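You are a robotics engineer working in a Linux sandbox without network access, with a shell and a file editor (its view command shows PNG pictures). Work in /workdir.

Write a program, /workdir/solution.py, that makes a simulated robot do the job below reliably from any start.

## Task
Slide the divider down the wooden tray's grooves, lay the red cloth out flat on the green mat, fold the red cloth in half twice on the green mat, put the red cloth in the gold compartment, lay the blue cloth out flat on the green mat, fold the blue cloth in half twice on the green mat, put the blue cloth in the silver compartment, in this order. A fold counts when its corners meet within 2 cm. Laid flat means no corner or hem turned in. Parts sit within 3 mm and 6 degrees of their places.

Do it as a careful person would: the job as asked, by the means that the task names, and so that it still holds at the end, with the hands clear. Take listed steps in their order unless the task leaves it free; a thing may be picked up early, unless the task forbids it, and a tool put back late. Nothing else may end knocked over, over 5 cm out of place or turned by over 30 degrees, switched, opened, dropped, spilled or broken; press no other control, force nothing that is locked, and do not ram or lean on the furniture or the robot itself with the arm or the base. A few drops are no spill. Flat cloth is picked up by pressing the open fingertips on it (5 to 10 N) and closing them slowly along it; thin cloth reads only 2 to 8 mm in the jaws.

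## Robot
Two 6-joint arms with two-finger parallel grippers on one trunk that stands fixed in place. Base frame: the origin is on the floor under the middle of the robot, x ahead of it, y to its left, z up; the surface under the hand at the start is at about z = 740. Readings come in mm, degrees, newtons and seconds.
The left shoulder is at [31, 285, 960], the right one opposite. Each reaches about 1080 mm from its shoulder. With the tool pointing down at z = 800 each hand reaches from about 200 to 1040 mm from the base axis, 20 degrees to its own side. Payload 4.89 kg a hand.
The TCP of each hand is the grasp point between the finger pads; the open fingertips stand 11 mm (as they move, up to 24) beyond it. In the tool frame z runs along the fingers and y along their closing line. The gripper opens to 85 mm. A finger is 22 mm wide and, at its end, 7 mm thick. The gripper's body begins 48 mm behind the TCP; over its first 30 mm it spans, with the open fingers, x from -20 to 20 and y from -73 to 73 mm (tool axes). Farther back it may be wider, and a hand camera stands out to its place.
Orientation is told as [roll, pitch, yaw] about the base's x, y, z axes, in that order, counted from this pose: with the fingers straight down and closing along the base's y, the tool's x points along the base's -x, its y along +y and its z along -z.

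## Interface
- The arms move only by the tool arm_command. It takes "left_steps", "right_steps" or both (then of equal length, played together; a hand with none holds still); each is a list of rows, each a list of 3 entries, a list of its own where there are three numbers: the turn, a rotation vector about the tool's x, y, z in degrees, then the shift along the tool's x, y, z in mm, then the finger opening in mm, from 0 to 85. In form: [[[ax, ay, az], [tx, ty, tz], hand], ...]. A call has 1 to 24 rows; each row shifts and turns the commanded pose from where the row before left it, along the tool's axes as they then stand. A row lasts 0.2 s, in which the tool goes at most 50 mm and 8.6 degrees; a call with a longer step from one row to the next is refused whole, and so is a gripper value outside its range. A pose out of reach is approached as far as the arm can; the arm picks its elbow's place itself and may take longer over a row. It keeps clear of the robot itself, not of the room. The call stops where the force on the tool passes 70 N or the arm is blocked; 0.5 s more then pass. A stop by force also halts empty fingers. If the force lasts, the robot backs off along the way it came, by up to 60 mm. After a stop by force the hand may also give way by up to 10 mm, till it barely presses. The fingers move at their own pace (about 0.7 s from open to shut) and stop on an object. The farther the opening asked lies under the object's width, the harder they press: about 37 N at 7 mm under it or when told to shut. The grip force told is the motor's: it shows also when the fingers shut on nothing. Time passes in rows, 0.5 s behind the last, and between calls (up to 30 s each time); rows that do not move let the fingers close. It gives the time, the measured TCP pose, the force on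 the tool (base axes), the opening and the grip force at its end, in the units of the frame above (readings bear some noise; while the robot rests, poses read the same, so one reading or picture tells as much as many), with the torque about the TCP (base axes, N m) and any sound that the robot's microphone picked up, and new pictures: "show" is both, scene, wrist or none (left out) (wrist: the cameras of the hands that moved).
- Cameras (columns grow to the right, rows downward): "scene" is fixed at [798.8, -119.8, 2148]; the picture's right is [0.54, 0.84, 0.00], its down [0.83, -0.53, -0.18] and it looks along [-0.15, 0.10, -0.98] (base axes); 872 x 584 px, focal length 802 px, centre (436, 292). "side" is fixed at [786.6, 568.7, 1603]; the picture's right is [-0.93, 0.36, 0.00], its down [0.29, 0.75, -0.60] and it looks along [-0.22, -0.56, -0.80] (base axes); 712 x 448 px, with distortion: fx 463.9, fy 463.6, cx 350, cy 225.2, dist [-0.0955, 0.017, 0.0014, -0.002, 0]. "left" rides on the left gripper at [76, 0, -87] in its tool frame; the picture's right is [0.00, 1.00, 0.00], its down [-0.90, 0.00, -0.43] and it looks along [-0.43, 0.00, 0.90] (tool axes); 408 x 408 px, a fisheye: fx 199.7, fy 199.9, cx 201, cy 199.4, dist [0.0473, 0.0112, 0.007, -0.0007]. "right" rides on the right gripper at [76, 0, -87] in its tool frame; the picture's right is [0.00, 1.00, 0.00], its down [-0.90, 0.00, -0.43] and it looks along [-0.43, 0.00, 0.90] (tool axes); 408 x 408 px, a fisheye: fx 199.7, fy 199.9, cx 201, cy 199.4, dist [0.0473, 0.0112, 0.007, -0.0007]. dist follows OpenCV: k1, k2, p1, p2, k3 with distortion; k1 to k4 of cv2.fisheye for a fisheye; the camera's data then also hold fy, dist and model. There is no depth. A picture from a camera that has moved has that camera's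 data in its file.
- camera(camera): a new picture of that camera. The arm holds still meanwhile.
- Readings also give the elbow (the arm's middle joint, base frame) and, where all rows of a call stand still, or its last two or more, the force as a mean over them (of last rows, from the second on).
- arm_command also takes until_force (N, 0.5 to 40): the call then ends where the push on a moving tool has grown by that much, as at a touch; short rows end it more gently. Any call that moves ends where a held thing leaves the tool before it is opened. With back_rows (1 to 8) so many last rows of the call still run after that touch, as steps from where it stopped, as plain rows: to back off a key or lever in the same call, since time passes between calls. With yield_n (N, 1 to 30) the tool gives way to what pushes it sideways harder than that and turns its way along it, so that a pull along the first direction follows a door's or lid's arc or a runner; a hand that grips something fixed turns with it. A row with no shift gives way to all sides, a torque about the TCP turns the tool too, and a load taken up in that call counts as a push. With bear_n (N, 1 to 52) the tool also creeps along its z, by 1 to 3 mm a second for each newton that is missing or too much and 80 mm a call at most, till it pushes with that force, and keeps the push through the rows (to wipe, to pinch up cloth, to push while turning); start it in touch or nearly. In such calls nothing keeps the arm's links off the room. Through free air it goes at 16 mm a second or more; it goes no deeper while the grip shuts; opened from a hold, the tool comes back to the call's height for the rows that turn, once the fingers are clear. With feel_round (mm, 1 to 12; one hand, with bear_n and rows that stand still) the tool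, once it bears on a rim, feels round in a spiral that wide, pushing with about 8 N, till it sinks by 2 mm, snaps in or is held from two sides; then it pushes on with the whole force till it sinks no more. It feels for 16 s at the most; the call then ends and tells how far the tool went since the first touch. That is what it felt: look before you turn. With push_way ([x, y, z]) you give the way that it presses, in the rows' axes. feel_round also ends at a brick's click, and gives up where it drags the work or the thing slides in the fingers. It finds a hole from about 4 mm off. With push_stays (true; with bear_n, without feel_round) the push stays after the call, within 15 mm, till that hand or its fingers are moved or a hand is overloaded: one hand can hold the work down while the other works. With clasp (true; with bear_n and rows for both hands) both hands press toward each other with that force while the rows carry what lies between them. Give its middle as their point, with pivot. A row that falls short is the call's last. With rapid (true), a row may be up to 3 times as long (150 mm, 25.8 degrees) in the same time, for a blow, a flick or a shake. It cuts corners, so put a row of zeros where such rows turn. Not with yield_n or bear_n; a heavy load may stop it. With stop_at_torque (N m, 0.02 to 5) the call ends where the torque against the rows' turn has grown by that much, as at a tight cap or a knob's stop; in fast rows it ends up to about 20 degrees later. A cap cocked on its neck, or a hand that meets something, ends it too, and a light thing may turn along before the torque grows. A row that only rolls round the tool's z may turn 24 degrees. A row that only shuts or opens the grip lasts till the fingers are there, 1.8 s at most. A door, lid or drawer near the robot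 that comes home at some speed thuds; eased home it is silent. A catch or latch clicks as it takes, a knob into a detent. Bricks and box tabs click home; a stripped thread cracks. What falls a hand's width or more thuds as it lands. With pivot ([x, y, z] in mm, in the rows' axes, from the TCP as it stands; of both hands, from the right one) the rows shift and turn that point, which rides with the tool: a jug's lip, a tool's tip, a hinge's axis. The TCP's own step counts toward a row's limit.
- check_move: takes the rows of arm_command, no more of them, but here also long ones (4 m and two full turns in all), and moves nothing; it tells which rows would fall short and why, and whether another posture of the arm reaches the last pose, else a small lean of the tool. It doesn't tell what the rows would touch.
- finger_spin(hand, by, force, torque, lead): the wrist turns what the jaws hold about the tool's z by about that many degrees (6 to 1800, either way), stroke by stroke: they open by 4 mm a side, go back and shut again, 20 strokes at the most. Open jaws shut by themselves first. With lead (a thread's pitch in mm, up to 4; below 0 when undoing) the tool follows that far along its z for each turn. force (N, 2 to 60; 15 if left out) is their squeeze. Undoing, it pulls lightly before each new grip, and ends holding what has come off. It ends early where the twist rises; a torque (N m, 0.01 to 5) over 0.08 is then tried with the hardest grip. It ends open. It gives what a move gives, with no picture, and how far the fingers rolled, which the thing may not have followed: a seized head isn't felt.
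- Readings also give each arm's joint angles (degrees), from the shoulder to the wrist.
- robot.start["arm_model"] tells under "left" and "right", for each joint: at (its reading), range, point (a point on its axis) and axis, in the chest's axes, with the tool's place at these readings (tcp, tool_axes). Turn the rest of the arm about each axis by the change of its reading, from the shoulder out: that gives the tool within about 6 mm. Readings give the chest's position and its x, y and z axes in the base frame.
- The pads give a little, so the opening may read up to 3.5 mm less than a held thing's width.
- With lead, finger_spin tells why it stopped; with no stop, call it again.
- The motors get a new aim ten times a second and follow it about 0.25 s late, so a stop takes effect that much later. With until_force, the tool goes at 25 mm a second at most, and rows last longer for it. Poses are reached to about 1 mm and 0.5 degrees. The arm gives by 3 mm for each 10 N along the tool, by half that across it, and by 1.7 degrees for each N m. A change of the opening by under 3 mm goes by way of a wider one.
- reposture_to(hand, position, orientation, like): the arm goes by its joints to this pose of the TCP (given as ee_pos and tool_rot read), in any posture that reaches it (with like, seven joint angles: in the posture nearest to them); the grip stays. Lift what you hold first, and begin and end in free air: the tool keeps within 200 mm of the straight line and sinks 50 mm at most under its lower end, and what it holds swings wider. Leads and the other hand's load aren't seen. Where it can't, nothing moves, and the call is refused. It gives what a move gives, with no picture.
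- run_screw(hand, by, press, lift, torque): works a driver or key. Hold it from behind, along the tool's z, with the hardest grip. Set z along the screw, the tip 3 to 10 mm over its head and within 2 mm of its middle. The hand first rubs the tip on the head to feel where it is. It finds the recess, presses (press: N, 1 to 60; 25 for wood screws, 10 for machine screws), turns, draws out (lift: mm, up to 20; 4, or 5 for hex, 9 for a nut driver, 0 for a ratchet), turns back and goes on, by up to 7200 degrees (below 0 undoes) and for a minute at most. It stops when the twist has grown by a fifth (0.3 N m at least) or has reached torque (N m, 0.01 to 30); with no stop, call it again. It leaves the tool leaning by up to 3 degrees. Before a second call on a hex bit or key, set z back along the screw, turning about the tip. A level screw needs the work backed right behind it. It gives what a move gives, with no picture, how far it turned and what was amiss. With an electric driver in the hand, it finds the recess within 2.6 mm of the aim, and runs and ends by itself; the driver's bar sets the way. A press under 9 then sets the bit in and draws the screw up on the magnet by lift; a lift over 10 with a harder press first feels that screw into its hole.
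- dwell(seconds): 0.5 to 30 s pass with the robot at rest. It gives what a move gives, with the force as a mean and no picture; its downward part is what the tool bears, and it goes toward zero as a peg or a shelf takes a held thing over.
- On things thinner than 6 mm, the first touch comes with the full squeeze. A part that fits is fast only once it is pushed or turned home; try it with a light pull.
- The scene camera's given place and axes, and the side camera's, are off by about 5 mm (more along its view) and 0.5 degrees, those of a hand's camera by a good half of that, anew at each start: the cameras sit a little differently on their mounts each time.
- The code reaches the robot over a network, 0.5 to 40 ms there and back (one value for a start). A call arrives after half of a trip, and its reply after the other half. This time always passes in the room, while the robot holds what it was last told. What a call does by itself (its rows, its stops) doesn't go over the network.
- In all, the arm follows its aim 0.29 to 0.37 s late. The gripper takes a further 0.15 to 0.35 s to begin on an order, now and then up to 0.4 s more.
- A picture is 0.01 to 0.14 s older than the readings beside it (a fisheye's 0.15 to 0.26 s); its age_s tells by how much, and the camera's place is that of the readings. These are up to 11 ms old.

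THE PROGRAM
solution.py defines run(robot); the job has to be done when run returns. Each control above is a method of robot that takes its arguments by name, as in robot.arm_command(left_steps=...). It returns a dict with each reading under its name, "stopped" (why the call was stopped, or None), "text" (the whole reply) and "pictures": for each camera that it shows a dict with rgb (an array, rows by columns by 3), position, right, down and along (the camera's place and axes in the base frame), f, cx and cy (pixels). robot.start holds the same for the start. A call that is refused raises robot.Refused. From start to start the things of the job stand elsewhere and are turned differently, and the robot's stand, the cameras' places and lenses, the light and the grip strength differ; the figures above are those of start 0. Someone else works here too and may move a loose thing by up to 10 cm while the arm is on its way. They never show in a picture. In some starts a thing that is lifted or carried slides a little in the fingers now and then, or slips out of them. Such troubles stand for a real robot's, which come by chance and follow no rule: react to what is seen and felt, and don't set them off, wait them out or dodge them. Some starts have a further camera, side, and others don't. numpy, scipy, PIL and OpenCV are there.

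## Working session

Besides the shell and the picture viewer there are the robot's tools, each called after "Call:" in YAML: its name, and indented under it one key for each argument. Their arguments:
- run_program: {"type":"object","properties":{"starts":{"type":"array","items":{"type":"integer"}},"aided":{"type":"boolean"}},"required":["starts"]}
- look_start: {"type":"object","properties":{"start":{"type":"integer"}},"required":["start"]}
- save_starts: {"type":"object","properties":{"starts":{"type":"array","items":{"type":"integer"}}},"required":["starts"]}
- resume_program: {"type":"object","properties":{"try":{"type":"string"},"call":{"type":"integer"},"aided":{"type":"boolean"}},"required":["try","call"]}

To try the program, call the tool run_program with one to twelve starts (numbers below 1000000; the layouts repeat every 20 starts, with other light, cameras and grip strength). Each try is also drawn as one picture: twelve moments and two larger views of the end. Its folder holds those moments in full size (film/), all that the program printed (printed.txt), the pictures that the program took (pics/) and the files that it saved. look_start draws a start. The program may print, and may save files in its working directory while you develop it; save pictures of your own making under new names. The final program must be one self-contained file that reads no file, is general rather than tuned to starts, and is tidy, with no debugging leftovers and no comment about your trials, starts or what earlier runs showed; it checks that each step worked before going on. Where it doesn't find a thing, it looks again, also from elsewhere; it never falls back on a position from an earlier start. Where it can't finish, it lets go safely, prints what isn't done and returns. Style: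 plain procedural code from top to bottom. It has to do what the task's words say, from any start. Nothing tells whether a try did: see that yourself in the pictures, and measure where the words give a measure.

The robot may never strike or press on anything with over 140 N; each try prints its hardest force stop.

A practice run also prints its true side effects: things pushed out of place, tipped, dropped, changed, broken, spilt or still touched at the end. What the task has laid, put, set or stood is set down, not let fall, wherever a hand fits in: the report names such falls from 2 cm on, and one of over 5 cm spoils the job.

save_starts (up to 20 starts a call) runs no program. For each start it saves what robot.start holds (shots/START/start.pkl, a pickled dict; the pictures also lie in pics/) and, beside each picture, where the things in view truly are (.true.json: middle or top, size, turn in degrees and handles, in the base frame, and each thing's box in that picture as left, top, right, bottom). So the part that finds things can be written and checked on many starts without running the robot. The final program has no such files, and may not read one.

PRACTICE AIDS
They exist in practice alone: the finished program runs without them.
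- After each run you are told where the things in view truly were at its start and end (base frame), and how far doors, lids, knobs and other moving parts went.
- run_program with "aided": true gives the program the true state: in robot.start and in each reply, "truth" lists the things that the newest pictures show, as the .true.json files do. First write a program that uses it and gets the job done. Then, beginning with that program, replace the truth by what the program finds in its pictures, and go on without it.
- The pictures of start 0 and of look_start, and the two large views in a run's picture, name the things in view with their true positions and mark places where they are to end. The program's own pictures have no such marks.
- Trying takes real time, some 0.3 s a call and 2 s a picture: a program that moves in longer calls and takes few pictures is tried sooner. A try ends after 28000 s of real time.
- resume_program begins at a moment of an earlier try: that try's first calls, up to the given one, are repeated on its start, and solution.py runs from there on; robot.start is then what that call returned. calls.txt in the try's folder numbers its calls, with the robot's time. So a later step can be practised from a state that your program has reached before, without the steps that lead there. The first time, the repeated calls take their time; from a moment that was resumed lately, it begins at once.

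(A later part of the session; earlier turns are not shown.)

```bash
cd /workdir; cat src/b_cloth.py | tail -n +481; echo ------; cat src/e13.py; echo -----; cat src/z_run.py; echo -----; cat src/dbg.py; echo ----; grep -n "def fold_again" -A45 src/b_cloth_020.py
```

```text
            drawn = lay_by_hem(outline, *hem) if hem else shake_out(outline, *best_grip(outline, corners))
    return None


# ---------------------------------------------------------------- folding and putting away

def cross_line(outline, along):
    """The middles of the two opposite sides of a four-sided outline, the one towards along first."""
    middles = side_middles(four_corners(outline)[0])
    k = np.argmax(middles @ along)
    return middles[k], middles[k - 2]


def fold(spots, opening, new_turn):
    """Lifts the pinched middle line so that both halves hang, and draws them down onto the mat."""
    a, b = (spots[h][0] for h in HANDS)
    middle, span, turn = (a + b) / 2, distance(a, b) - 1, angle_of(a - b) - 90
    way, hang = -heading(new_turn), (CLOTH - opening) / 2
    end = state['mat'] + way * (CLOTH / 4 - opening / 2)
    start = end - way * (hang + 75)
    carry(spots, [(middle, 40, turn, span, 0)], step=35, rest=new_turn == 0)
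    if new_turn == 0: save(snap('left'), 'lifted')  #dbg
    carry(spots, [(middle, hang + 20, turn, span, 0), (start, hang + 20, new_turn, span, 0)], step=35, rest=1)
    carry(spots, [(start + way * 45, hang - 3, new_turn, span, -8), (end - way * 30, 25, new_turn, span, -34),
                  (end, 11 + 3 * (new_turn == 0), new_turn, span, -38)], step=25, rest=1)
    move({h: [(None, None, 14), (None, None, 14), shifted(h, way * (opening / 2 + 8), 6),
              shifted(h, way * (opening / 2 + 31), 40), shifted(h, way * (opening / 2 + 31), 110)] for h in HANDS})


def fold_once(outline):
    opening = 36
    a, b = cross_line(outline, heading(90))
    along = unit(a - b)
    aside = -across(along) * variant('shift1', 2)
    spots, _ = side_by_side(a - along * 14 + aside, b + along * 14 + aside)
    if not pinch(spots, opening):
        return iron_out(HANDS, opening)
    fold(spots, opening, 45)


def fold_again(outline):
    """Halves the strip. Its crease is lifted first, which arches both layers under the left hand."""
    opening = variant('opening2', 46, 64)
    a, b = cross_line(outline, heading(45))
    along = unit(a - b)
    spots, _ = side_by_side(a - along * variant('inset', 16, 24), b + along * 16, (4, 21))
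    lift = variant('lift', 0, 25, 25)
    if lift:
        if not pinch({'right': spots['right']}, opening):
            return iron_out(HANDS, opening)
        move({'right': [shifted('right', along * 3, lift)]}, step=15)
    if not pinch({'left': spots['left']} if lift else spots, opening):
        move({'right': [shifted('right', -along * 3, 4 - lift)]}, step=15)
        return iron_out(HANDS, opening)
    save(snap('left'), 'pinched')  #dbg
    fold(spots, opening, 0)


def compartment(side):
    """Middle of the gold (-1) or silver (1) compartment."""
    middle, way = state['tray']
    return middle + side * way * (TRAY[0] / 4 - 2)


def stow(outline, side):
    """Takes the packet by its crease and draws it over the rim into a compartment. False if it stays on the mat."""
    opening = variant('opening3', 32, 40)
    near, far = cross_line(outline, heading(180))
    outward, depth = unit(near - far), distance(near, far)
    a, b = cross_line(outline, heading(90))
    a, b = (edge_ahead(outline, xy, outward) - outward * (opening / 2 - 3)
            for xy in (a + unit(b - a) * 17, b + unit(a - b) * 15))
    spots, turn = side_by_side(a, b, (6, 16), -3)
    if not pinch(spots, opening, force=8, pinned=-outward):
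        return iron_out(HANDS, opening, outward)
    middle, span, hang = (a + b) / 2 - outward * opening / 2, distance(a, b), depth - opening + 3
    top = hang + DIVIDER_TOP + 20
    carry(spots, [(middle - outward * 15, 40, turn, span, 0)], step=30, rest=1)  #dbg
    save(snap('left'), 'raised')  #dbg
    carry(spots, [(middle - outward * 15, 40, turn, span, 0), (middle - outward * 55, hang + 20, turn, span, 0),
                  (middle - outward * 55, top, turn, span, 0)], step=30, rest=1)
    goal, turn = state['mat'], 0
    if holds(HANDS):
        goal, turn = compartment(side), wrap(angle_of(state['tray'][1]), 90)
    way = -heading(turn)
    stations = [(-100, hang + DIVIDER_TOP + 4, -28), (-70, hang + RIM - 22, -24), (-5, 55, -12),
                (hang - depth / 2 + 2, FLOOR + 12, -4)]
    carry(spots, [(goal - way * 30, top, turn, span, -24)], step=30, rest=1)
    carry(spots, [(goal + way * stations[0][0], stations[0][1], turn, span, stations[0][2])], step=16, rest=2)
    state['aim'] = {h: measured(h) for h in HANDS}
    carry(spots, [(goal + way * run, height, turn, span, tilt) for run, height, tilt in stations[1:]], step=16, rest=2)
    wide = opening - 10
    move({h: [shifted(h, way * stage / 2, opening=stage) for stage in np.linspace(10, wide, 3)]
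          + [(None, None, None)] * 3
          + [shifted(h, way * (wide / 2 + 2), 10), shifted(h, way * 22, 32), shifted(h, way * 22, 100)] for h in HANDS})
    return True


def is_stowed(colour, side):
    goal = compartment(side)
    outline = look_at_cloth(colour, goal, 140, FLOOR + 8, tag='stowed')
    if outline is not None: closeup(outline[np.argmax(outline @ [1, 1])], 45, 0, 50, 'tray', -45)  #dbg
    return outline is not None and measures(outline)[1] < 150 and distance(bounding_box(outline)[0], goal) < 25


def unfold(outline):
    """Takes a badly folded cloth by the free edge or the free corner of its top layer and spreads it."""
    corners = four_corners(outline)[0]
    if coverage(outline) > 0.8:
        return None
    if coverage(outline) > 0.44:
        k = np.argmax(side_middles(corners) @ heading(45))
        a, b = corners[k], corners[(k + 1) % 4]
        inward = across(unit(b - a))
        return lay_by_hem(outline, *left_first(a + inward * 6, b + inward * 6), inward)
    corner = outline[np.argmax(outline @ heading(45))]
    return shake_out(outline, corner - heading(45) * 42, -heading(45))


def fold_twice(colour, outline):
    """Returns the cloth's outline after both folds, or after the one that has gone wrong."""
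    fold_once(outline)
    outline = look_at_cloth(colour, state['mat'], 195, 3, tag='once')
    if outline is None or not is_halved(outline):
        return outline
    for _ in range(3):
        if outline is None or not is_halved(outline):
            break
        fold_again(outline)
        outline = look_at_cloth(colour, state['mat'], 195, 3, tag='after')
    if outline is not None and area(outline) < 22000:
        outline = look_at_cloth(colour, outline.mean(0), 140, 8, tag='again')
    return outline


def pack(colour, side):
    """Lays a cloth flat, folds it twice and puts it away; starts afresh whenever a step has gone wrong."""
    drawn = None
    for _ in range(8):
        outline = lay_flat(colour, drawn)
        if outline is None:
            return False
        outline = fold_twice(colour, outline)
        for _ in range(3):
            if outline is None or not is_quartered(outline):
                break
            closeup(outline[np.argmax(outline @ [1, 1])], 45, 28, 34, 'packet')  #dbg
            if not look_at_tray():
                return False
            if stow(outline, side):
                if is_stowed(colour, side):
                    return True
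                outline = None
                break
            outline = look_at_cloth(colour, outline.mean(0), 140, 8, tag='again')
        drawn = None if outline is None else unfold(outline)
    return False


------


def get_ready():
    """Finds the mat and the tray, and checks the hand cameras."""
    state['mat'] = search(mat_in)
    if state['mat'] is None:
        return False
    for hand in ('right', 'left'):
        calibrate(hand)
    feel_mat()
    return locate_tray()


def run(robot):
    begin(robot)
    steps = [('finding the mat and the tray', get_ready, ()),
             ('folding the red cloth and putting it in the gold compartment', pack, ('red', -1)),
             ('folding the blue cloth and putting it in the silver compartment', pack, ('blue', 1))]
    try:
        while steps and steps[0][1](*steps[0][2]):
            steps.pop(0)
    except robot.Refused as refusal:
        print('The robot refused a move:', refusal)
    except Exception:  #dbg
        log(traceback.format_exc())  #dbg
    let_go()
    for name, _, _ in steps:
        print('Not done:', name)
-----


def get_ready():
    """Finds the mat and the tray, and checks the hand cameras."""
    state['mat'] = search(mat_in)
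    if state['mat'] is None:
        return False
    for hand in ('right', 'left'):
        calibrate(hand)
    feel_mat()
    return locate_tray()


def run(robot):
    begin(robot)
    steps = [('finding the mat and the tray', get_ready, ()),
             ('sliding the divider down its grooves', fit_divider, ()),
             ('folding the red cloth and putting it in the gold compartment', pack, ('red', -1)),
             ('folding the blue cloth and putting it in the silver compartment', pack, ('blue', 1))]
    try:
        while steps and steps[0][1](*steps[0][2]):
            steps.pop(0)
    except robot.Refused as refusal:
        print('The robot refused a move:', refusal)
    except Exception:  #dbg
        log(traceback.format_exc())  #dbg
    let_go()
    for name, _, _ in steps:
        print('Not done:', name)
-----
IDS = {(530.2, 182.0): 0, (530.0, 182.6): 1, (558.9, 203.3): 2, (680.9, 247.4): 3, (683.3, 234.6): 4, (526.0, 194.1): 5, (579.3, 181.5): 6, (397.5, 591.0): 7, (559.1, 234.7): 8, (583.7, 130.8): 9, (514.0, 223.3): 10, (542.5, 141.5): 11}  #dbg
def which(robot):  #dbg
    p = robot.start['left_ee_pos']  #dbg
    return IDS[min(IDS, key=lambda k: abs(k[0] - p[0]) + abs(k[1] - p[1]))]  #dbg
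def truth(name):  #dbg
    return next((t for t in state['truth'] if t['name'] == name), None)  #dbg
def keep(picture, xy, colour, outline, tag, marks=()):  #dbg
    n = state['n'] = state.get('n', 0) + 1  #dbg
    t = truth(colour + ' cloth')  #dbg
    pickle.dump(dict(pic=picture, xy=xy, colour=colour, truth=t, tag=tag), open('v%02d.pkl' % n, 'wb'))  #dbg
    im = top_view(picture, xy, 280, 2)[:, :, ::-1].astype(np.uint8).copy()  #dbg
    for q in marks:  #dbg
        cv2.circle(im, tuple(int(v) for v in (q - xy + 280)[::-1]), 6, (0, 255, 255), 1)  #dbg
    cv2.putText(im, '%s %s' % (tag, '%.0f' % (t['top_z'] - 741) if t else ''), (100, 92), 0, 1.0, (0, 255, 255), 2)  #dbg
    cv2.imwrite('v%02d.png' % n, im)  #dbg
    log('LOOK', n, tag, *(['area', area(outline), 'box', np.array(bounding_box(outline)[2:]), 'mid', bounding_box(outline)[0]] if outline is not None else []), *(['top', t['top_z']] if t else []))  #dbg
def film(hands, tag):  #dbg
    for h in hands:  #dbg
        pic = snap(h)  #dbg
        im = cv2.resize(pic['rgb'][140:270, 136:266, ::-1], (200, 200), interpolation=cv2.INTER_CUBIC)  #dbg
        im = (255 * (im / 255.0) ** 0.7).astype(np.uint8)  #dbg
        cv2.putText(im, '%s %s %.1f' % (h[0], tag, opening_of(h)), (2, 12), 0, 0.45, (0, 255, 255), 1)  #dbg
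        n = state['c'] = state.get('c', 0) + 1  #dbg
        cv2.imwrite('c%02d_%s_%s.png' % (n, tag, h), im)  #dbg
def short(x):  #dbg
    if isinstance(x, (tuple, list)): return [short(y) for y in x]  #dbg
    return np.round(x, 3 if np.abs(x).max() <= 1 else 1).tolist() if isinstance(x, (np.ndarray, float, np.floating)) else x  #dbg
def save(picture, tag):  #dbg
    n = state['s'] = state.get('s', 0) + 1  #dbg
    pickle.dump(dict(pic=picture, z=state['z'], truth=state['truth']), open('s%02d_%s.pkl' % (n, tag), 'wb'))  #dbg
def variant(name, *choices):  #dbg
    if 'rng' not in state: state['rng'] = np.random.default_rng(int(abs(sum(state['robot'].start['left_ee_pos']) + sum(state['robot'].start['right_ee_pos'])) * 1000))  #dbg
    c = choices[state['rng'].integers(len(choices))]  #dbg
    log('VARIANT', name, c)  #dbg
    return c  #dbg
def budget():  #dbg
    if state['reply']['clock'] > BUDGET: raise RuntimeError('budget')  #dbg
BUDGET = 700  #dbg
def closeup(xy, direction, lean, height, tag, off=22):  #dbg
    axes = tilted(across(heading(direction)), lean) @ down(direction - 180)  #dbg
    pose = tip_pose(xy + heading(direction) * off, height, axes, 85)  #dbg
    move({'left': [(pose[0] + [0, 0, 25], axes, 85), pose], 'right': [parked('right')] * 2}, rest=2)  #dbg
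    n = state['q'] = state.get('q', 0) + 1  #dbg
    pickle.dump(dict(pic=snap('left'), xy=xy, direction=direction, lean=lean, look=state['n'], z=state['z']), open('q%03d_%s.pkl' % (n, tag), 'wb'))  #dbg
    move({'left': [shifted('left', z=30)]})  #dbg
----
509:def fold_again(outline):
510-    """Halves the strip. The left hand leans, so that its fingertips bear on the margin of the lower layer."""
511-    opening = variant('opening2', 42, 36)
512-    a, b = cross_line(outline, heading(45))
513-    along = unit(a - b)
514-    middle = (a + b) / 2
515-    a, b = (np.mean([edge_ahead(outline, middle + across(along) * side * opening / 2, way) for side in (-1, 1)], 0)
516-            for way in (along, -along))
517-    lean = 30
518-    inset = variant('inset', 1, 3)
519-    spots, _ = side_by_side(a - along * (inset + HALF_FINGER * np.cos(np.radians(lean))), b + along * 13, (lean, 6))
520-    log('EDGE', a, along)  #dbg
521-    if not pinch(spots, opening):
522-        return iron_out(HANDS, opening)
523-    fold(spots, opening, 0)
524-
525-
526-def compartment(side):
527-    """Middle of the gold (-1) or silver (1) compartment."""
528-    middle, way = state['tray']
529-    return middle + side * way * (TRAY[0] / 4 - 2)
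530-
531-
532-def stow(outline, side):
533-    """Takes the packet by its crease and draws it over the rim into a compartment. False if it stays on the mat."""
534-    opening = variant('opening3', 28)
535-    near, far = cross_line(outline, heading(180))
536-    outward, depth = unit(near - far), distance(near, far)
537-    a, b = cross_line(outline, heading(90))
538-    a, b = (edge_ahead(outline, xy, outward) - outward * (opening / 2 - 3)
539-            for xy in (a + unit(b - a) * 17, b + unit(a - b) * 15))
540-    spots, turn = side_by_side(a, b, (6, 16), -3)
541-    if not pinch(spots, opening, force=8, pinned=-outward):
542-        return iron_out(HANDS, opening, outward)
543-    middle, span, hang = (a + b) / 2 - outward * opening / 2, distance(a, b), depth - opening + 3
544-    top = hang + DIVIDER_TOP + 20
545-    carry(spots, [(middle - outward * 15, 40, turn, span, 0), (middle - outward * 55, hang + 20, turn, span, 0),
546-                  (middle - outward * 55, top, turn, span, 0)], step=30, rest=1)
547-    goal, turn = state['mat'], 0
548-    if holds(HANDS):
549-        goal, turn = compartment(side), wrap(angle_of(state['tray'][1]), 90)
550-    way = -heading(turn)
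551-    if variant('path', 'rim') == 'rim':
552-        stations = [(-100, hang + DIVIDER_TOP + 4, -28), (-70, hang + RIM - 22, -24), (-5, 55, -12)]
553-    else:
554-        stations = [(-62, hang + 14, -22), (-35, hang - 12, -18), (15, 35, -10)]
```

```bash
cd /workdir; python3 op.py '021_*'; python3 op.py '020_*'; cat tr.py; cat op.py
```

```text
021_start0  2:c20S46 3:c29S46 4:c29S46 5:c28S46 6:c29S30 7:c36S46 8:c24S46 9:c42L 10:c35L 11:c67Lo 12:c79L 13:c83L 14:c80m 15:f32Rde 16:c81L 17:c87m 18:f31Rde 19:f34L 20:c87m 21:f33Rde 23:c28S46 24:c43S30 25:c43L
021_start1  2:c20S46 3:c33L 4:c77L 5:f27m 6:f14L 7:f23m 8:f5 |once@230| |stowed@319| 14:c24S30 15:c49L 16:c67L 17:f28m 18:f8L 19:f22m 20:f8 |once@513| 24:c60S46 25:c60L 26:c77L 27:f30m 28:f8 |once@723|
021_start2  2:c20S46 3:c45L 4:c71L 5:f12m 6:f5 |once@203| |stowed@292| 12:c24S46 13:c51L 14:c86m 15:f36Rde 16:c81L 17:f10m 18:f8 |once@509| 22:c60Lo 23:c58Lo 24:c58L 25:c58L 26:c61L
021_start3  2:c20S46 3:c43S46 4:c50L 5:c49L 6:c88m 7:f20Rde 8:f12Lo 9:f20L 10:f17m 11:f5 |once@312| 15:c29L 16:c32L 17:c32L 18:c34L 19:c78m 20:c80Lo 21:c82L 22:c84m 23:f28Red 24:c88L 25:c79m 26:f30L
021_start4  2:c20S46 3:c38L 4:c72L 5:c71L 6:c74L 7:c76Lo 8:c65L 9:c83m 10:f29Lo 11:f31L 12:c84m 13:c87L 14:c86m 15:f21Red 16:f40L 17:c86Lo 18:c87L 19:c84L 20:c85m 21:f36Rde 22:c80L 23:c85Lo 24:c86L 25:c83L 26:c87m 27:f34Rde
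021_start5  2:c19S30 3:c60L 4:c80m 5:c80L 6:f35m 7:f6 |once@176| 11:c47L 12:c45L 13:c51Lo 14:c53L 15:c68L 16:f25m 17:f8L 18:f14m 19:f4 |once@456| 23:c57L 24:c74L 25:c88m 26:f15Rde 27:f31L 28:f25L
021_start6  2:c20S30 3:c32L 4:c67L 5:c85m 6:f7 |once@180| |stowed@246| 12:c24S46 13:c42L 14:f22m 15:f8L 16:f11m 17:f6 |once@404| 21:c55L 22:c55L 23:c86m 24:f13Red 25:f14Rde 26:f15L 27:f23m 28:f16Rde 29:f17Red 30:f24L
021_start7  2:c20S46 3:c35L 4:c49L 5:c88m 6:f6 |once@161| 10:c38S30 11:c38S46 12:c40L 13:c59L 14:c82m 15:f23Lo 16:c87L 17:c81m 18:f21L 19:c87m 20:f21Red 21:c88L 22:c86m 23:f25Red 24:f33L 25:f28m 26:f20Rde 27:f17Lo 28:f30L 29:c87m 30:f12Rde
021_start8  2:c20S46 3:c36S30 4:c58S46 5:c57S46 6:c32S30 7:c35L 8:c47S30 9:c33L 10:c54L 11:c76Lo 12:c78L 13:c78m 14:c88L 15:c81m 16:f29L 17:c86m 18:f30L 19:c84m 20:f27L 21:c87m 22:f28L 23:c74L 24:c84L 25:c76L
021_start9  2:c19S30 3:c60L 4:c82m 5:c86Lo 6:c84L 7:c78L 8:c83m 9:c87L 10:c75L 11:c81m 12:c87Lo 13:c84L 14:f23m 15:f12L 16:f24m 17:f12L 18:f23m 19:f12L 20:f22m 21:f12L 22:c86m 23:f17Lo 24:f22L 25:f26m 26:f13L 27:f22m 28:f12L 29:f22m
021_start10  2:c19S30 3:c57L 4:c84m 5:f43L 6:f27m 7:f6 |once@171| 11:c26L 12:c29L 13:c51L 14:c77Lo 15:c78Lo 16:c77L 17:f21m 18:f12L 19:f23m 20:f5 |once@540| |stowed@615| 26:c24S46 28:c28S46
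021_start11  2:c20S46 3:c38L 4:c76Lo 5:c77L 6:c82m 7:f34Lo 8:f29L 9:f16m 10:f8L 11:f14m 12:f8 |once@289| |stowed@375| 18:c24S46 19:c43L 20:c51L 21:f29m 22:f6 |once@526| |stowed@606|
020_start0  2:c20 3:c32L 4:c74L 5:c76Lo 6:c79L 7:c76L 8:c72L 9:c71L 10:f33m 11:f12L 12:f35m 13:f14 14:f23L 15:c88m 16:f18 17:f24L 18:c87m 19:f18 20:f18L 21:c86m 22:f18 23:f22L 24:c86m 25:f19 26:f26L 27:c87m 28:f19 29:f20L 30:c86m 31:f19 32:f26L 33:c86m 34:f20 35:f26L
020_start1  2:c20 3:c40 4:c46 5:c47 6:c63L 7:c75L 8:c50 9:c55L 10:c69L 11:c72L 12:f20m 13:f21L 14:c87m 15:f23Lo 16:c82L 17:c82m 18:f19L 19:c83m 20:f18Lo 21:f18L 22:f21m 23:f18 24:f30L 25:f18m 26:f20 27:f38L 28:f26m
020_start2  2:c20 3:c38L 4:c68Lo 5:c70L 6:c84m 7:f24L 8:c85m 9:f24L 10:f39m 11:f6 |once@382| 16:c42L 17:c46L 18:f33m 19:f28L 20:f24m 21:f11 22:f21L 23:f30m 24:f9 |once@692| 29:c67Lo 30:c67L
020_start3  2:c20 3:c38L 4:c49L 5:c75Lo 6:c80L 7:c85m 8:f13L 9:c88m 10:f8 |once@330| |stowed@416| 17:c24 18:c41L 19:c64L 20:f11m 21:f8 |once@568| |stowed@649|
020_start4  2:c20 3:c44L 4:c61Lo 5:c62L 6:c86m 7:f41Lo 8:f40L 9:c83m 10:f30 11:c86L 12:c85L 13:c80m 14:f28 15:c83L 16:c80m 17:c87Lo 18:c82L 19:f40Lo 20:c82L 21:c84L 22:c80m 23:f36 24:f31L 25:c82m 26:f28 27:c83L 28:c76L 29:c85m 30:f13 31:f37L 32:f22m 33:f7 |once@781|
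020_start5  2:c19 3:c42 4:c56L 5:c73L 6:c80m 7:f22Lo 8:f28L 9:f23m 10:f15L 11:c84m 12:f16 13:f31L 14:c86m 15:f24 16:f45L 17:c88m 18:f23 19:f20Lo 20:f26L 21:c86m 22:f8 |once@585| 28:c45 29:c36 30:c53L 31:c85m
020_start6  2:c20 3:c43L 4:c63Lo 5:c64L 6:c86m 7:f5 |once@227| 12:c27L 13:c25L 14:c25L 15:c48L 16:c42L 17:c48L 18:c50Lo 19:c48L 20:c45L 21:c46L 22:c46L 23:f31L 24:f31L 25:f34L 26:c88Lo 27:c82L 28:f30L
020_start7  2:c20 3:c38L 4:c40L 5:c77Lo 6:c81L 7:f17m 8:f5 |once@265| 13:c64L 14:c66L 15:f15m 16:f10L 17:f11m 18:f9 |once@493| 23:c46L 24:c66L 25:c81m 26:c83L 27:c81m 28:f16L 29:c87m 30:f10 31:f20L 32:f35m 33:f6 |once@829|
020_start8  2:c20 3:c37L 4:c65L 5:c88m 6:f10L 7:f25m 8:f15 9:f27L 10:f26m 11:f8 |once@371| |stowed@459| 18:c24 19:c45 20:c42L 21:c62L 22:f22m 23:f20L 24:f12m 25:f10L 26:f36m 27:f9 |once@725| |stowed@810|
020_start9  2:c19 3:c36L 4:c61Lo 5:c63L 6:c70L 7:c88m 8:f4 |once@269| |stowed@365| 15:c24 16:c41L 17:c78m 18:f10L 19:f8m 20:f7 |once@541| |stowed@620|
020_start10  2:c19 3:c29 4:c55L 5:c76L 6:c81m 7:f10L 8:c87m 9:f9 10:f21L 11:c86m 12:f7 |once@353| |stowed@451| 19:c24 20:c48L 21:c56Lo 22:c55L 23:f16m 24:f8L 25:c88m 26:f11 27:c88L 28:f30m 29:f14 30:f21L 31:f31m 32:f6 |once@761|
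020_start11  2:c20 3:c44L 4:c81m 5:f20L 6:f31m 7:f4 |once@235| 12:c24 13:c29 14:c27L 15:c58 16:c41L 17:c45 18:c30 19:c30 20:c36 21:c44L 22:c87m 23:f17L 24:f20m 25:f20 26:f36L 27:c86m 28:f24
import sys,pickle,cv2,numpy as np,glob,re
exec(open('solution.py').read().split('def get_ready')[0])
# tr.py size cols run_start:lo-hi ... : looks with the following pinches drawn
def log(*a): pass
state['z']=741.0
size,cols=int(sys.argv[1]),int(sys.argv[2]); ims=[]; HALF=165
for a in sys.argv[3:]:
    r,ns=a.split(':'); ns=[n for p in ns.split(',') for n in range(int(p.split('-')[0]),int(p.split('-')[-1])+1)]
    L=open(f'runs/{r}/log.txt').read().splitlines(); P={}; n=0; K={}
    for i,l in enumerate(L):
        w=l.split()
        if len(w)<2: continue
        if w[1]=='LOOK': n=int(w[2])
        if w[1] in('SMOOTH','ROUND','UNROLL','FLICK','FLIP'): K[n]=w[1].lower()
        if w[1]=='MOMENT': prev=L[i-1]
        if w[1]=='PINCH' and '[' in l:
            for (h,p,rr,fo,op),o in zip(re.findall(r'\| (\w) e\[.*?\] p(\[.*?\]) r(\[.*?\]) f(\[.*?\]) o([\d.-]+)',prev),eval(re.search(r'\[.*?\]',l)[0])):
                P.setdefault(n,[]).append((np.array(eval(p)),Rotation.from_euler('xyz',eval(rr),degrees=True).as_matrix()@FINGERS_DOWN,float(op),o))
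    for n in ns:
        try: d=pickle.load(open(f'runs/{r}/v{n:02d}.pkl','rb'))
        except FileNotFoundError: continue
        pic=d['pic']; o=nearest_patch(pic,d['colour'],d['xy'],280,2,160)
        if o is None: continue
        m=bounding_box(o)[0]; s=np.linspace(-HALF,HALF,size); im=plane_view(pic,m,heading(0),s,s,2)
        ms=coloured(pic,im,d['colour']); g=im.sum(2); mean=g[ms].mean()
        im=np.clip(im/np.maximum(g,1)[...,None]*np.where(ms,330+1.9*(g-mean)*330/mean,g*300/np.median(g))[...,None],0,255)[:,:,::-1].astype(np.uint8).copy()
        for p,R,op,oo in P.get(n,[]):
            tip=(p+R[:,2]*22)[:2]-m
            for sg in (1,-1):
                q=[(tip+R[:2,0]*x+R[:2,1]*sg*y)*size/2/HALF+size/2 for x,y in ((-11,op/2),(11,op/2),(11,op/2+7),(-11,op/2+7))]
                cv2.polylines(im,[np.array(q)[:,::-1].astype(np.int32)],True,(0,255,255) if oo>.8 else (255,255,255),1)
        cv2.putText(im,'%s:%d %s %s'%(r[1:].replace('_start','.'),n,K.get(n,''),' '.join('%.1f'%p[3] for p in P.get(n,[]))),(2,14),0,0.5,(0,255,255),1); ims.append(im)
    while len(ims)%cols: ims.append(np.zeros((size,size,3),np.uint8))
cv2.imwrite('pics/a.png',np.vstack([np.hstack(ims[i:i+cols]) for i in range(0,len(ims),cols)]))
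import sys,glob,re
# op.py glob : sequence of operations in lay_flat with flaw/coverage
for d in sorted(glob.glob('runs/'+sys.argv[1]),key=lambda d:int(d.split('start')[1].split('_')[0])):
    out=''
    for l in open(d+'/log.txt'):
        w=l.split()
        if len(w)<2: continue
        if w[1]=='LOOK': n=w[2]; out+=(' |%s@%.0f|'%(w[3],float(w[0])) if w[3] in('once','stowed') else '')
        if w[1]=='FLAW': out+=' %s:'%n+('f%.0f'%float(w[2]) if float(w[2])<99 else 'c%.0f'%(100*float(w[3])))
        if w[1]=='HEM' and w[2]!='None': out+='L'
        if w[1]=='VARIANT' and w[2] in('depth','repair'): out+={'depth':'S','repair':'R'}[w[2]]+w[3][:2]
        if w[1]=='SMOOTH': out+='m'
        if w[1]=='ROUND': out+='o'
        if 'Error' in l and 'budget' not in l: out+=' '+l
    print(d[5:],out)
```

```bash
cd /workdir; python3 tr.py 240 7 021_start9:2-15 020_start0:2-13 021_start4:2-15
```

```text
(no output)
```

View /workdir/pics/a.png

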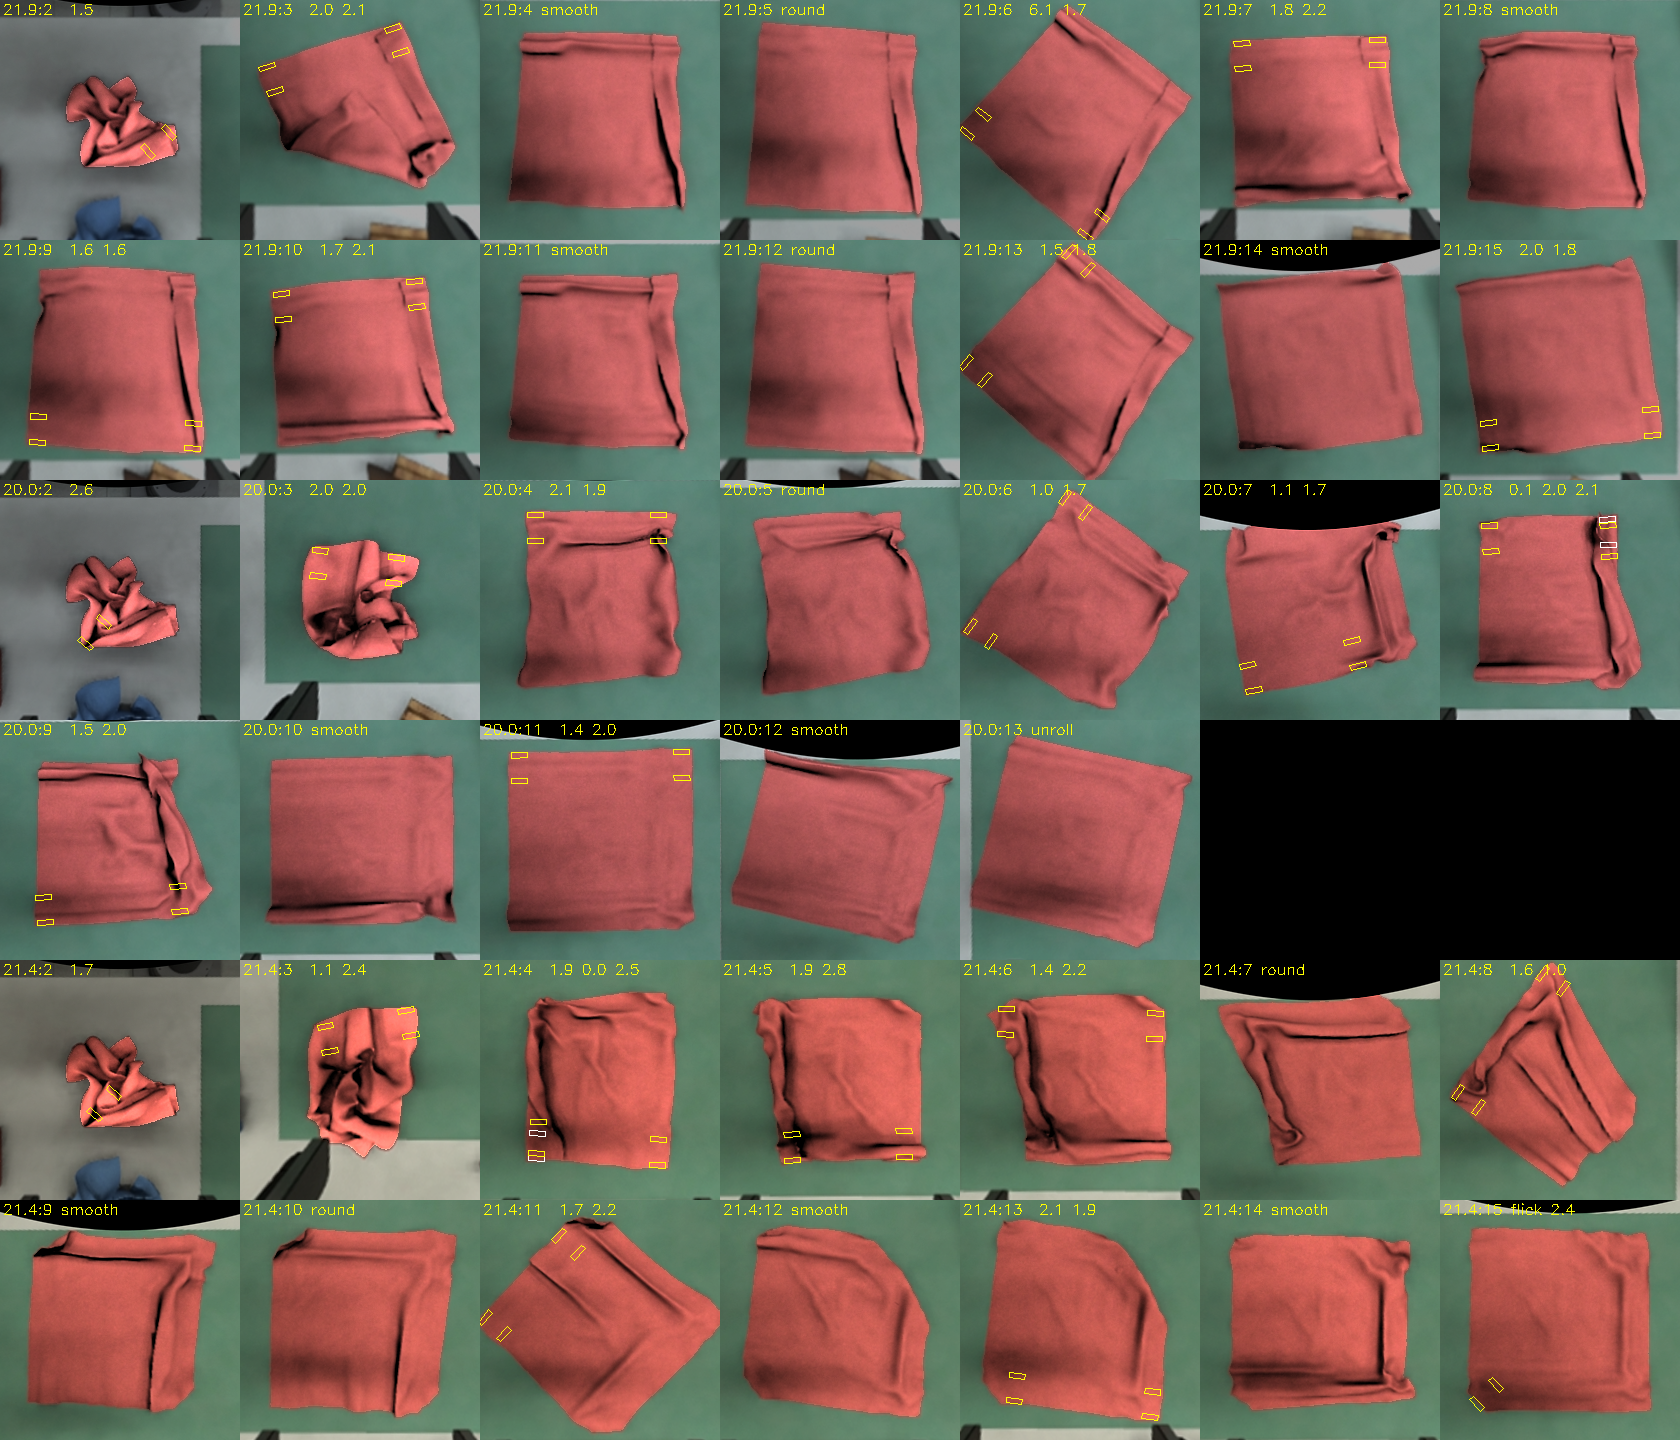

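```bash
cd /workdir/src; for f in b_cloth_012.py b_cloth_013.py b_cloth_014.py b_cloth_015.py b_cloth_016.py b_cloth_019.py b_cloth_020.py; do echo "$f: $(grep -o '^def [a-z_]*' $f | cut -c5- | tr '\n' ' ')"; done; ls ../runs | sed 's/_start.*//' | sort | uniq -c | tr '\n' ' '; grep -n "def unroll" -A22 b_cloth_020.py; grep -n "def stretch" -A22 b_cloth_014.py
```

```text
b_cloth_012.py: nearest_patch cloth_in look_at_cloth find_cloth straight_run find_corners four_corners side_middles measures is_flat is_halved is_quartered tip_pose tip_of bear lift_off touch holds pinch iron_out misses_near left_first side_by_side carry room_at best_grip shake_out best_hem lay_by_hem smooth lay_flat fold_over fold_once fold_again compartment stow is_stowed pack 
b_cloth_013.py: nearest_patch cloth_in look_at_cloth find_cloth straight_run find_corners four_corners side_middles measures is_flat is_halved is_quartered tip_pose tip_of bear lift_off touch holds pinch drop_ridges iron_out misses_near left_first side_by_side at_corners take_corners let_corners_go carry room_at best_grip shake_out best_hem hang_up stretch lay_by_hem lay_by_corners lay_flat fold_over fold_once zigzag fold_again compartment stow is_stowed pack 
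b_cloth_014.py: nearest_patch cloth_in look_at_cloth find_cloth straight_run find_corners four_corners side_middles measures nearest roughness worst_flaw coverage on_mat open_side overlaps is_halved is_quartered tip_pose tip_of bear lift_off touch holds pinch iron_out misses_near left_first side_by_side carry slide room_at best_grip shake_out best_hem bring_round lay_by_hem smooth wipe lay_flat fold_over fold_once even_up fold_again compartment stow is_stowed fold_twice pack 
b_cloth_015.py: nearest_patch cloth_in look_at_cloth find_cloth straight_run find_corners four_corners side_middles measures nearest unevenness edge_ahead coverage on_mat is_halved is_quartered tip_pose tip_of bear lift_off touch holds pinch iron_out misses_near left_first side_by_side carry slide room_at best_grip shake_out best_hem bring_round lay_by_hem smooth lay_flat let_slide_off fold_once tracks take_edge fold_again compartment stow is_stowed fold_twice pack 
b_cloth_016.py: nearest_patch cloth_in look_at_cloth find_cloth straight_run find_corners four_corners side_middles measures nearest unevenness edge_ahead coverage on_mat is_halved is_quartered tip_pose tip_of bear lift_off touch holds squeeze pinch iron_out misses_near left_first side_by_side carry slide room_at best_grip shake_out best_hem bring_round lay_by_hem smooth lay_flat cross_line fold fold_once fold_again compartment stow is_stowed fold_twice pack 
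b_cloth_019.py: nearest_patch cloth_in look_at_cloth find_cloth straight_run find_corners four_corners side_middles measures nearest unevenness edge_ahead coverage on_mat is_halved is_quartered tip_pose tip_of bear lift_off touch holds squeeze pinch iron_out misses_near left_first side_by_side carry slide room_at best_grip shake_out best_hem bring_round lay_by_hem smooth wipe_corner lay_flat cross_line fold fold_once fold_again compartment stow is_stowed unfold fold_twice pack 
b_cloth_020.py: nearest_patch cloth_in look_at_cloth find_cloth straight_run find_corners four_corners side_middles measures nearest worst_flaw edge_ahead coverage on_mat is_halved is_quartered tip_pose tip_of bear lift_off touch holds squeeze pinch iron_out foothold misses_near left_first side_by_side carry stroke slide room_at best_grip shake_out best_hem bring_round lay_by_hem smooth unroll lay_flat cross_line fold fold_once bare_margin fold_again compartment stow is_stowed unfold fold_twice pack 
      1 002       4 003       3 004       8 005       1 006       1 007       9 008      12 009      12 010       3 011      12 012      12 013      12 014      12 015      12 016       3 017       4 018      12 019      12 020      12 021 426:def unroll(spot, inward, depth, under):
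427-    """Strokes out a corner or a piece of hem that is caught under the cloth, or on top of it."""
428-    log('UNROLL', spot, inward, depth, under)  #dbg
429-    force = variant('force_u', 5, 8)
430-    if under:
431-        stroke(spot + inward * 6, inward, min(depth + 25, 65), 0, force)
432-    else:
433-        stroke(spot + inward * min(depth, 20), -inward, min(depth + 25, 65), 0, force)
434-
435-
436-def lay_flat(colour, drawn):
437-    """Works the cloth until it lies flat on the mat; returns its outline, or None."""
438-    state.update(missed=[], dropped=np.zeros(2))
439-    nearly, stroked = 0, False
440-    for state['tries'] in range(60):
441-        budget()  #dbg
442-        outline = find_cloth(colour, tag='it%d' % state['tries'])
443-        if outline is None:
444-            return None
445-        flaw, spot, inward = worst_flaw(outline)
446-        log('FLAW', 99 if flaw > 99 else flaw, coverage(outline))  #dbg
447-        if drawn is not None and flaw > 5 and smooth(outline, drawn):
448-            drawn = None
```

```bash
cd /workdir/src; grep -n "def wipe" -A24 b_cloth_014.py; grep -n "def wipe_corner" -A24 b_cloth_019.py; grep -n "def stroke" -A16 b_cloth_020.py; cd ..; grep -h -A14 "FLICK" runs/021_start6/log.txt | cut -c1-170 | head -30; ls runs/021_start6 | tr '\n' ' ' | cut -c1-900
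```

```text
405:def wipe(outline, short, place, inward):
406-    """One hand presses lightly inside a flaw and the other pulls the cloth taut; then the first wipes outward."""
407-    middle = outline.mean(0)
408-    inside = min(short, 15) + 22
409-    start = place + inward * inside
410-    anchors = [point + unit(middle - point) * 32 for point in outline[::8]]
411-    anchor = max((xy for xy in anchors if distance(xy, start) > 150 and abs(unit(xy - start)[1]) > STEEPEST),
412-                 key=lambda xy: unit(xy - start) @ inward)
413-    way = unit(anchor - start)
414-    wiper = 'left' if start[1] > anchor[1] else 'right'
415-    puller = other(wiper)
416-    pull = variant('pull', 4, 22)
417-    force = variant('wipe', 2.5, 4)
418-    log('WIPE', short, place - middle, inward, wiper)  #dbg
419-    state['wiped'].append(place - middle)
420-    if touch(side_by_side(*left_first(start, anchor))[0], 12, 4):
421-        bear([wiper], force, push_stays=True)
422-        move({puller: [shifted(puller)] * 3 + [shifted(puller, way * pull)]}, step=6, bear_n=12, push_stays=True)
423-        move({wiper: [shifted(wiper, -way * (inside + short + 14 - pull))]}, step=7, rest=1, bear_n=force)
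424-        lift_off(HANDS)
425-
426-
427-def lay_flat(colour):
428-    """Works the cloth until it lies flat on the mat; returns its outline, or None."""
429-    state.update(missed=[], wiped=[], dropped=np.zeros(2))
394:def wipe_corner(outline):
395-    """Holds the cloth down with one hand and strokes its bluntest corner outward with the other."""
396-    corner = max(four_corners(outline)[0], key=lambda corner: distance(corner, nearest(outline, corner)))
397-    outward = unit(corner - outline.mean(0))
398-    start = nearest(outline, corner) - outward * 16
399-    blunt = distance(corner, nearest(outline, corner))
400-    if blunt < 7 or abs(outward[1]) < STEEPEST:
401-        return False
402-    log('WIPE', blunt)  #dbg
403-    spots, _ = side_by_side(*left_first(start, start - outward * 125))
404-    hand = 'left' if outward[1] > 0 else 'right'
405-    if touch(spots, 4, 6):
406-        move({hand: [shifted(hand, outward * (30 + 2 * blunt))], other(hand): [shifted(other(hand))]},
407-             step=7, rest=1, bear_n=6)
408-        lift_off(HANDS)
409-    return True
410-
411-
412-def lay_flat(colour, drawn):
413-    """Works the cloth until it lies flat on the mat; returns its outline, or None."""
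414-    state.update(missed=[], dropped=np.zeros(2))
415-    wiped, allowed = False, 8.0
416-    for state['tries'] in range(40):
417-        budget()  #dbg
418-        outline = find_cloth(colour, tag='it%d' % state['tries'])
272:def stroke(xy, way, length, opening, force=5):
273-    """Presses on the cloth and draws its top layer along."""
274-    hand = 'right'
275-    move({other(hand): [parked(other(hand))]})
276-    if touch({hand: (xy, down(wrap(angle_of(way), 180, 60)))}, opening, force):
277-        move({hand: [shifted(hand, way * length)]}, step=5, rest=1, bear_n=force)
278-        lift_off([hand])
279-
280-
281-def slide(a, b, shift, turn=0.0):
282-    """Presses on two points of the cloth and slides it over the mat."""
283-    spots, _ = side_by_side(*left_first(a, b))
284-    if touch(spots, 4, 5):
285-        arms = {h: place_of(h)[:2] - (a + b) / 2 for h in HANDS}
286-        move({h: [(place_of(h) + at(shift * part + turned(arm, turn * part) * (1 + part / 80) - arm, 0),
287-                   yawed(turn * part) @ axes_of(h), None) for part in (1 / 3, 2 / 3, 1)] for h, arm in arms.items()},
288-             step=9, rest=1, bear_n=5)
 555.2 FLICK [695.8, -99.4] [-0.507, 0.862] 8.9
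 556.2 move 1 real 1 | l e[0, 0, -3] p[520.3, 420.1, 996.9] r[0, 0, -45] f[-1, 0, 0] o84.7 g0
 558.3 move 7 real 2 | r e[-1, 0, -2] p[686.6, -85.1, 808.0] r[0, 0, 30] f[0, 0, 0] o30.1 g0
 559.4 move 2 real 2 | r e[-1, 0, 0] p[686.7, -84.8, 769.2] r[0, 0, 31] f[1, 0, 0] o30.1 g0
 560.4 move 2 real 3 | r e[0, 0, -3] p[686.8, -84.8, 766.0] r[0, 0, 31] f[-1, -1, 6] o30.1 g0
 560.4 MOMENT [[[-0.05, -0.01, -0.05], [-1.2, -0.6, 5.6]]]
 563.1 move 7 real 8 | r e[0, 1, 1] p[679.6, -70.9, 766.9] r[0, 0, 31] f[0, 0, 9] o1.6 g43
 563.1 PINCH [1.6] [43]
 564.6 move 4 real 4 | r e[0, -1, -4] p[674.2, -63.2, 811.4] r[0, 0, 31] f[0, 0, -1] o1.6 g42
 566.5 move 6 real 7 | r e[-1, -1, -3] p[685.6, -83.5, 786.0] r[-42, 0, 31] f[0, 0, 0] o1.6 g43
 569.0 move 9 real 7 | r e[0, -2, 0] p[669.0, -54.1, 764.5] r[-42, 0, 31] f[0, -3, 8] o1.6 g43
 570.7 move 5 real 9 | r e[0, -1, -3] p[674.4, -63.4, 767.4] r[0, 0, 30] f[0, 0, 1] o1.6 g43
 571.8 move 2 real 6 | r e[0, -1, -3] p[674.6, -63.3, 767.1] r[0, 0, 30] f[-1, 0, 4] o1.6 g43
 574.4 move 10 real 12 | r e[-1, 1, -2] p[691.5, -92.2, 764.8] r[0, 0, 30] f[0, 2, 4] o41.3 g0
 576.3 move 3 real 4 | r e[0, 0, -1] p[691.0, -92.5, 863.5] r[0, 0, 30] f[0, 0, 0] o85.3 g0
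--
 578.2 FLICK [704.2, -126.9] [-0.555, 0.832] 9.4
 579.3 move 1 real 2 | l e[0, 0, 0] p[520.0, 420.2, 1000.4] r[0, 0, -45] f[0, 0, 0] o84.7 g0
 581.5 move 8 real 3 | r e[1, -1, -1] p[688.2, -103.0, 809.5] r[0, 0, 34] f[0, 0, 0] o26.5 g0
 582.6 move 2 real 2 | r e[0, 0, 0] p[687.6, -101.7, 769.5] r[0, 0, 34] f[1, -1, 0] o26.5 g0
 583.6 move 2 real 4 | r e[0, 0, -3] p[687.6, -101.8, 766.4] r[0, 0, 34] f[-3, -1, 7] o26.5 g0
 583.6 MOMENT [[[-0.09, 0.0, -0.01], [-3.2, -1.0, 7.1]]]
 585.7 move 7 real 13 | r e[1, -1, 0] p[681.2, -91.8, 766.8] r[0, 0, 34] f[1, -1, 7] o1.2 g42
 585.7 PINCH [1.2] [42]
 587.2 move 4 real 7 | r e[-1, 0, -4] p[674.9, -83.3, 811.6] r[0, 0, 34] f[0, 1, 0] o1.2 g42
 589.1 move 6 real 17 | r e[-1, 0, -3] p[687.8, -102.4, 786.3] r[-42, 0, 34] f[0, 0, 0] o1.2 g42
 591.6 move 9 real 12 | r e[1, 1, -1] p[669.7, -72.9, 764.3] r[-42, 0, 34] f[1, -2, 7] o1.2 g43
 593.3 move 5 real 10 | r e[-1, 0, -3] p[674.9, -83.2, 767.2] r[0, 0, 34] f[1, 0, 0] o1.2 g43
 594.4 move 2 real 5 | r e[-1, 1, -3] p[675.0, -82.9, 766.9] r[0, 0, 34] f[-1, -1, 6] o1.2 g43
 596.8 move 9 real 12 | r e[0, 1, -4] p[697.5, -115.5, 762.9] r[0, 0, 34] f[-1, 1, 4] o53.1 g0
calls.txt film film.png log.txt pics printed.txt q001_packet.pkl q002_tray.pkl s01_search_mat_in.pkl s02_search_tray_in.pkl s03_tray.pkl s04_search_cloth_in.pkl s05_pinched.pkl s06_lifted.pkl s07_tray.pkl s08_raised.pkl s09_search_cloth_in.pkl s10_pinched.pkl s11_lifted.pkl s12_flap.pkl s13_flap.pkl s14_flap.pkl s15_flap.pkl s16_flap.pkl s17_flap.pkl s18_flap.pkl s19_flap.pkl s20_flap.pkl s21_flap.pkl s22_flap.pkl s23_flap.pkl s24_flap.pkl s25_flap.pkl s26_flap.pkl s27_flap.pkl solution.py v01.pkl v01.png v02.pkl v02.png v03.pkl v03.png v04.pkl v04.png v05.pkl v05.png v06.pkl v06.png v07.pkl v07.png v08.pkl v08.png v09.pkl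 v09.png v10.pkl v10.png v11.pkl v11.png v12.pkl v12.png v13.pkl v13.png v14.pkl v14.png v15.pkl v15.png v16.pkl v16.png v17.pkl v17.png v18.pkl v18.png v19.pkl v19.png v20.pkl v20.png v21.pkl v21.png v22.pkl v22.png v23.pkl v23.png v24.pkl v24.png v25.pkl v25.png v26.p
```

```bash
cd /workdir; cat lw.py; python3 lw.py 260 8 70 flap '021_start6' '021_start0' '021_start7'
```

```text
import sys,glob,pickle,cv2,numpy as np,re
# lw.py size cols half tagregex globs : raw crops round the fingertips
size,cols,half=int(sys.argv[1]),int(sys.argv[2]),int(sys.argv[3]); ims=[]
for g in sys.argv[5:]:
  for d in sorted(glob.glob('runs/'+g),key=lambda d:int(d.split('start')[1].split('_')[0])):
    for f in sorted(glob.glob(d+'/s*.pkl')):
        if not re.search(sys.argv[4],f.split('/')[-1]): continue
        im=pickle.load(open(f,'rb'))['pic']['rgb'][205-half:205+half*2//3,201-half:201+half,::-1]
        im=cv2.resize((255*(im/255.)**0.65).astype(np.uint8),(size,size*5//6),interpolation=cv2.INTER_CUBIC)
        cv2.putText(im,d[6:8]+'.'+d.split('start')[1]+' '+f.split('/')[-1][:-4],(2,14),0,0.5,(0,255,255),1)
        ims.append(im)
while len(ims)%cols: ims.append(ims[0]*0)
cv2.imwrite('pics/a.png',np.vstack([np.hstack(ims[i:i+cols]) for i in range(0,len(ims),cols)]))
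```

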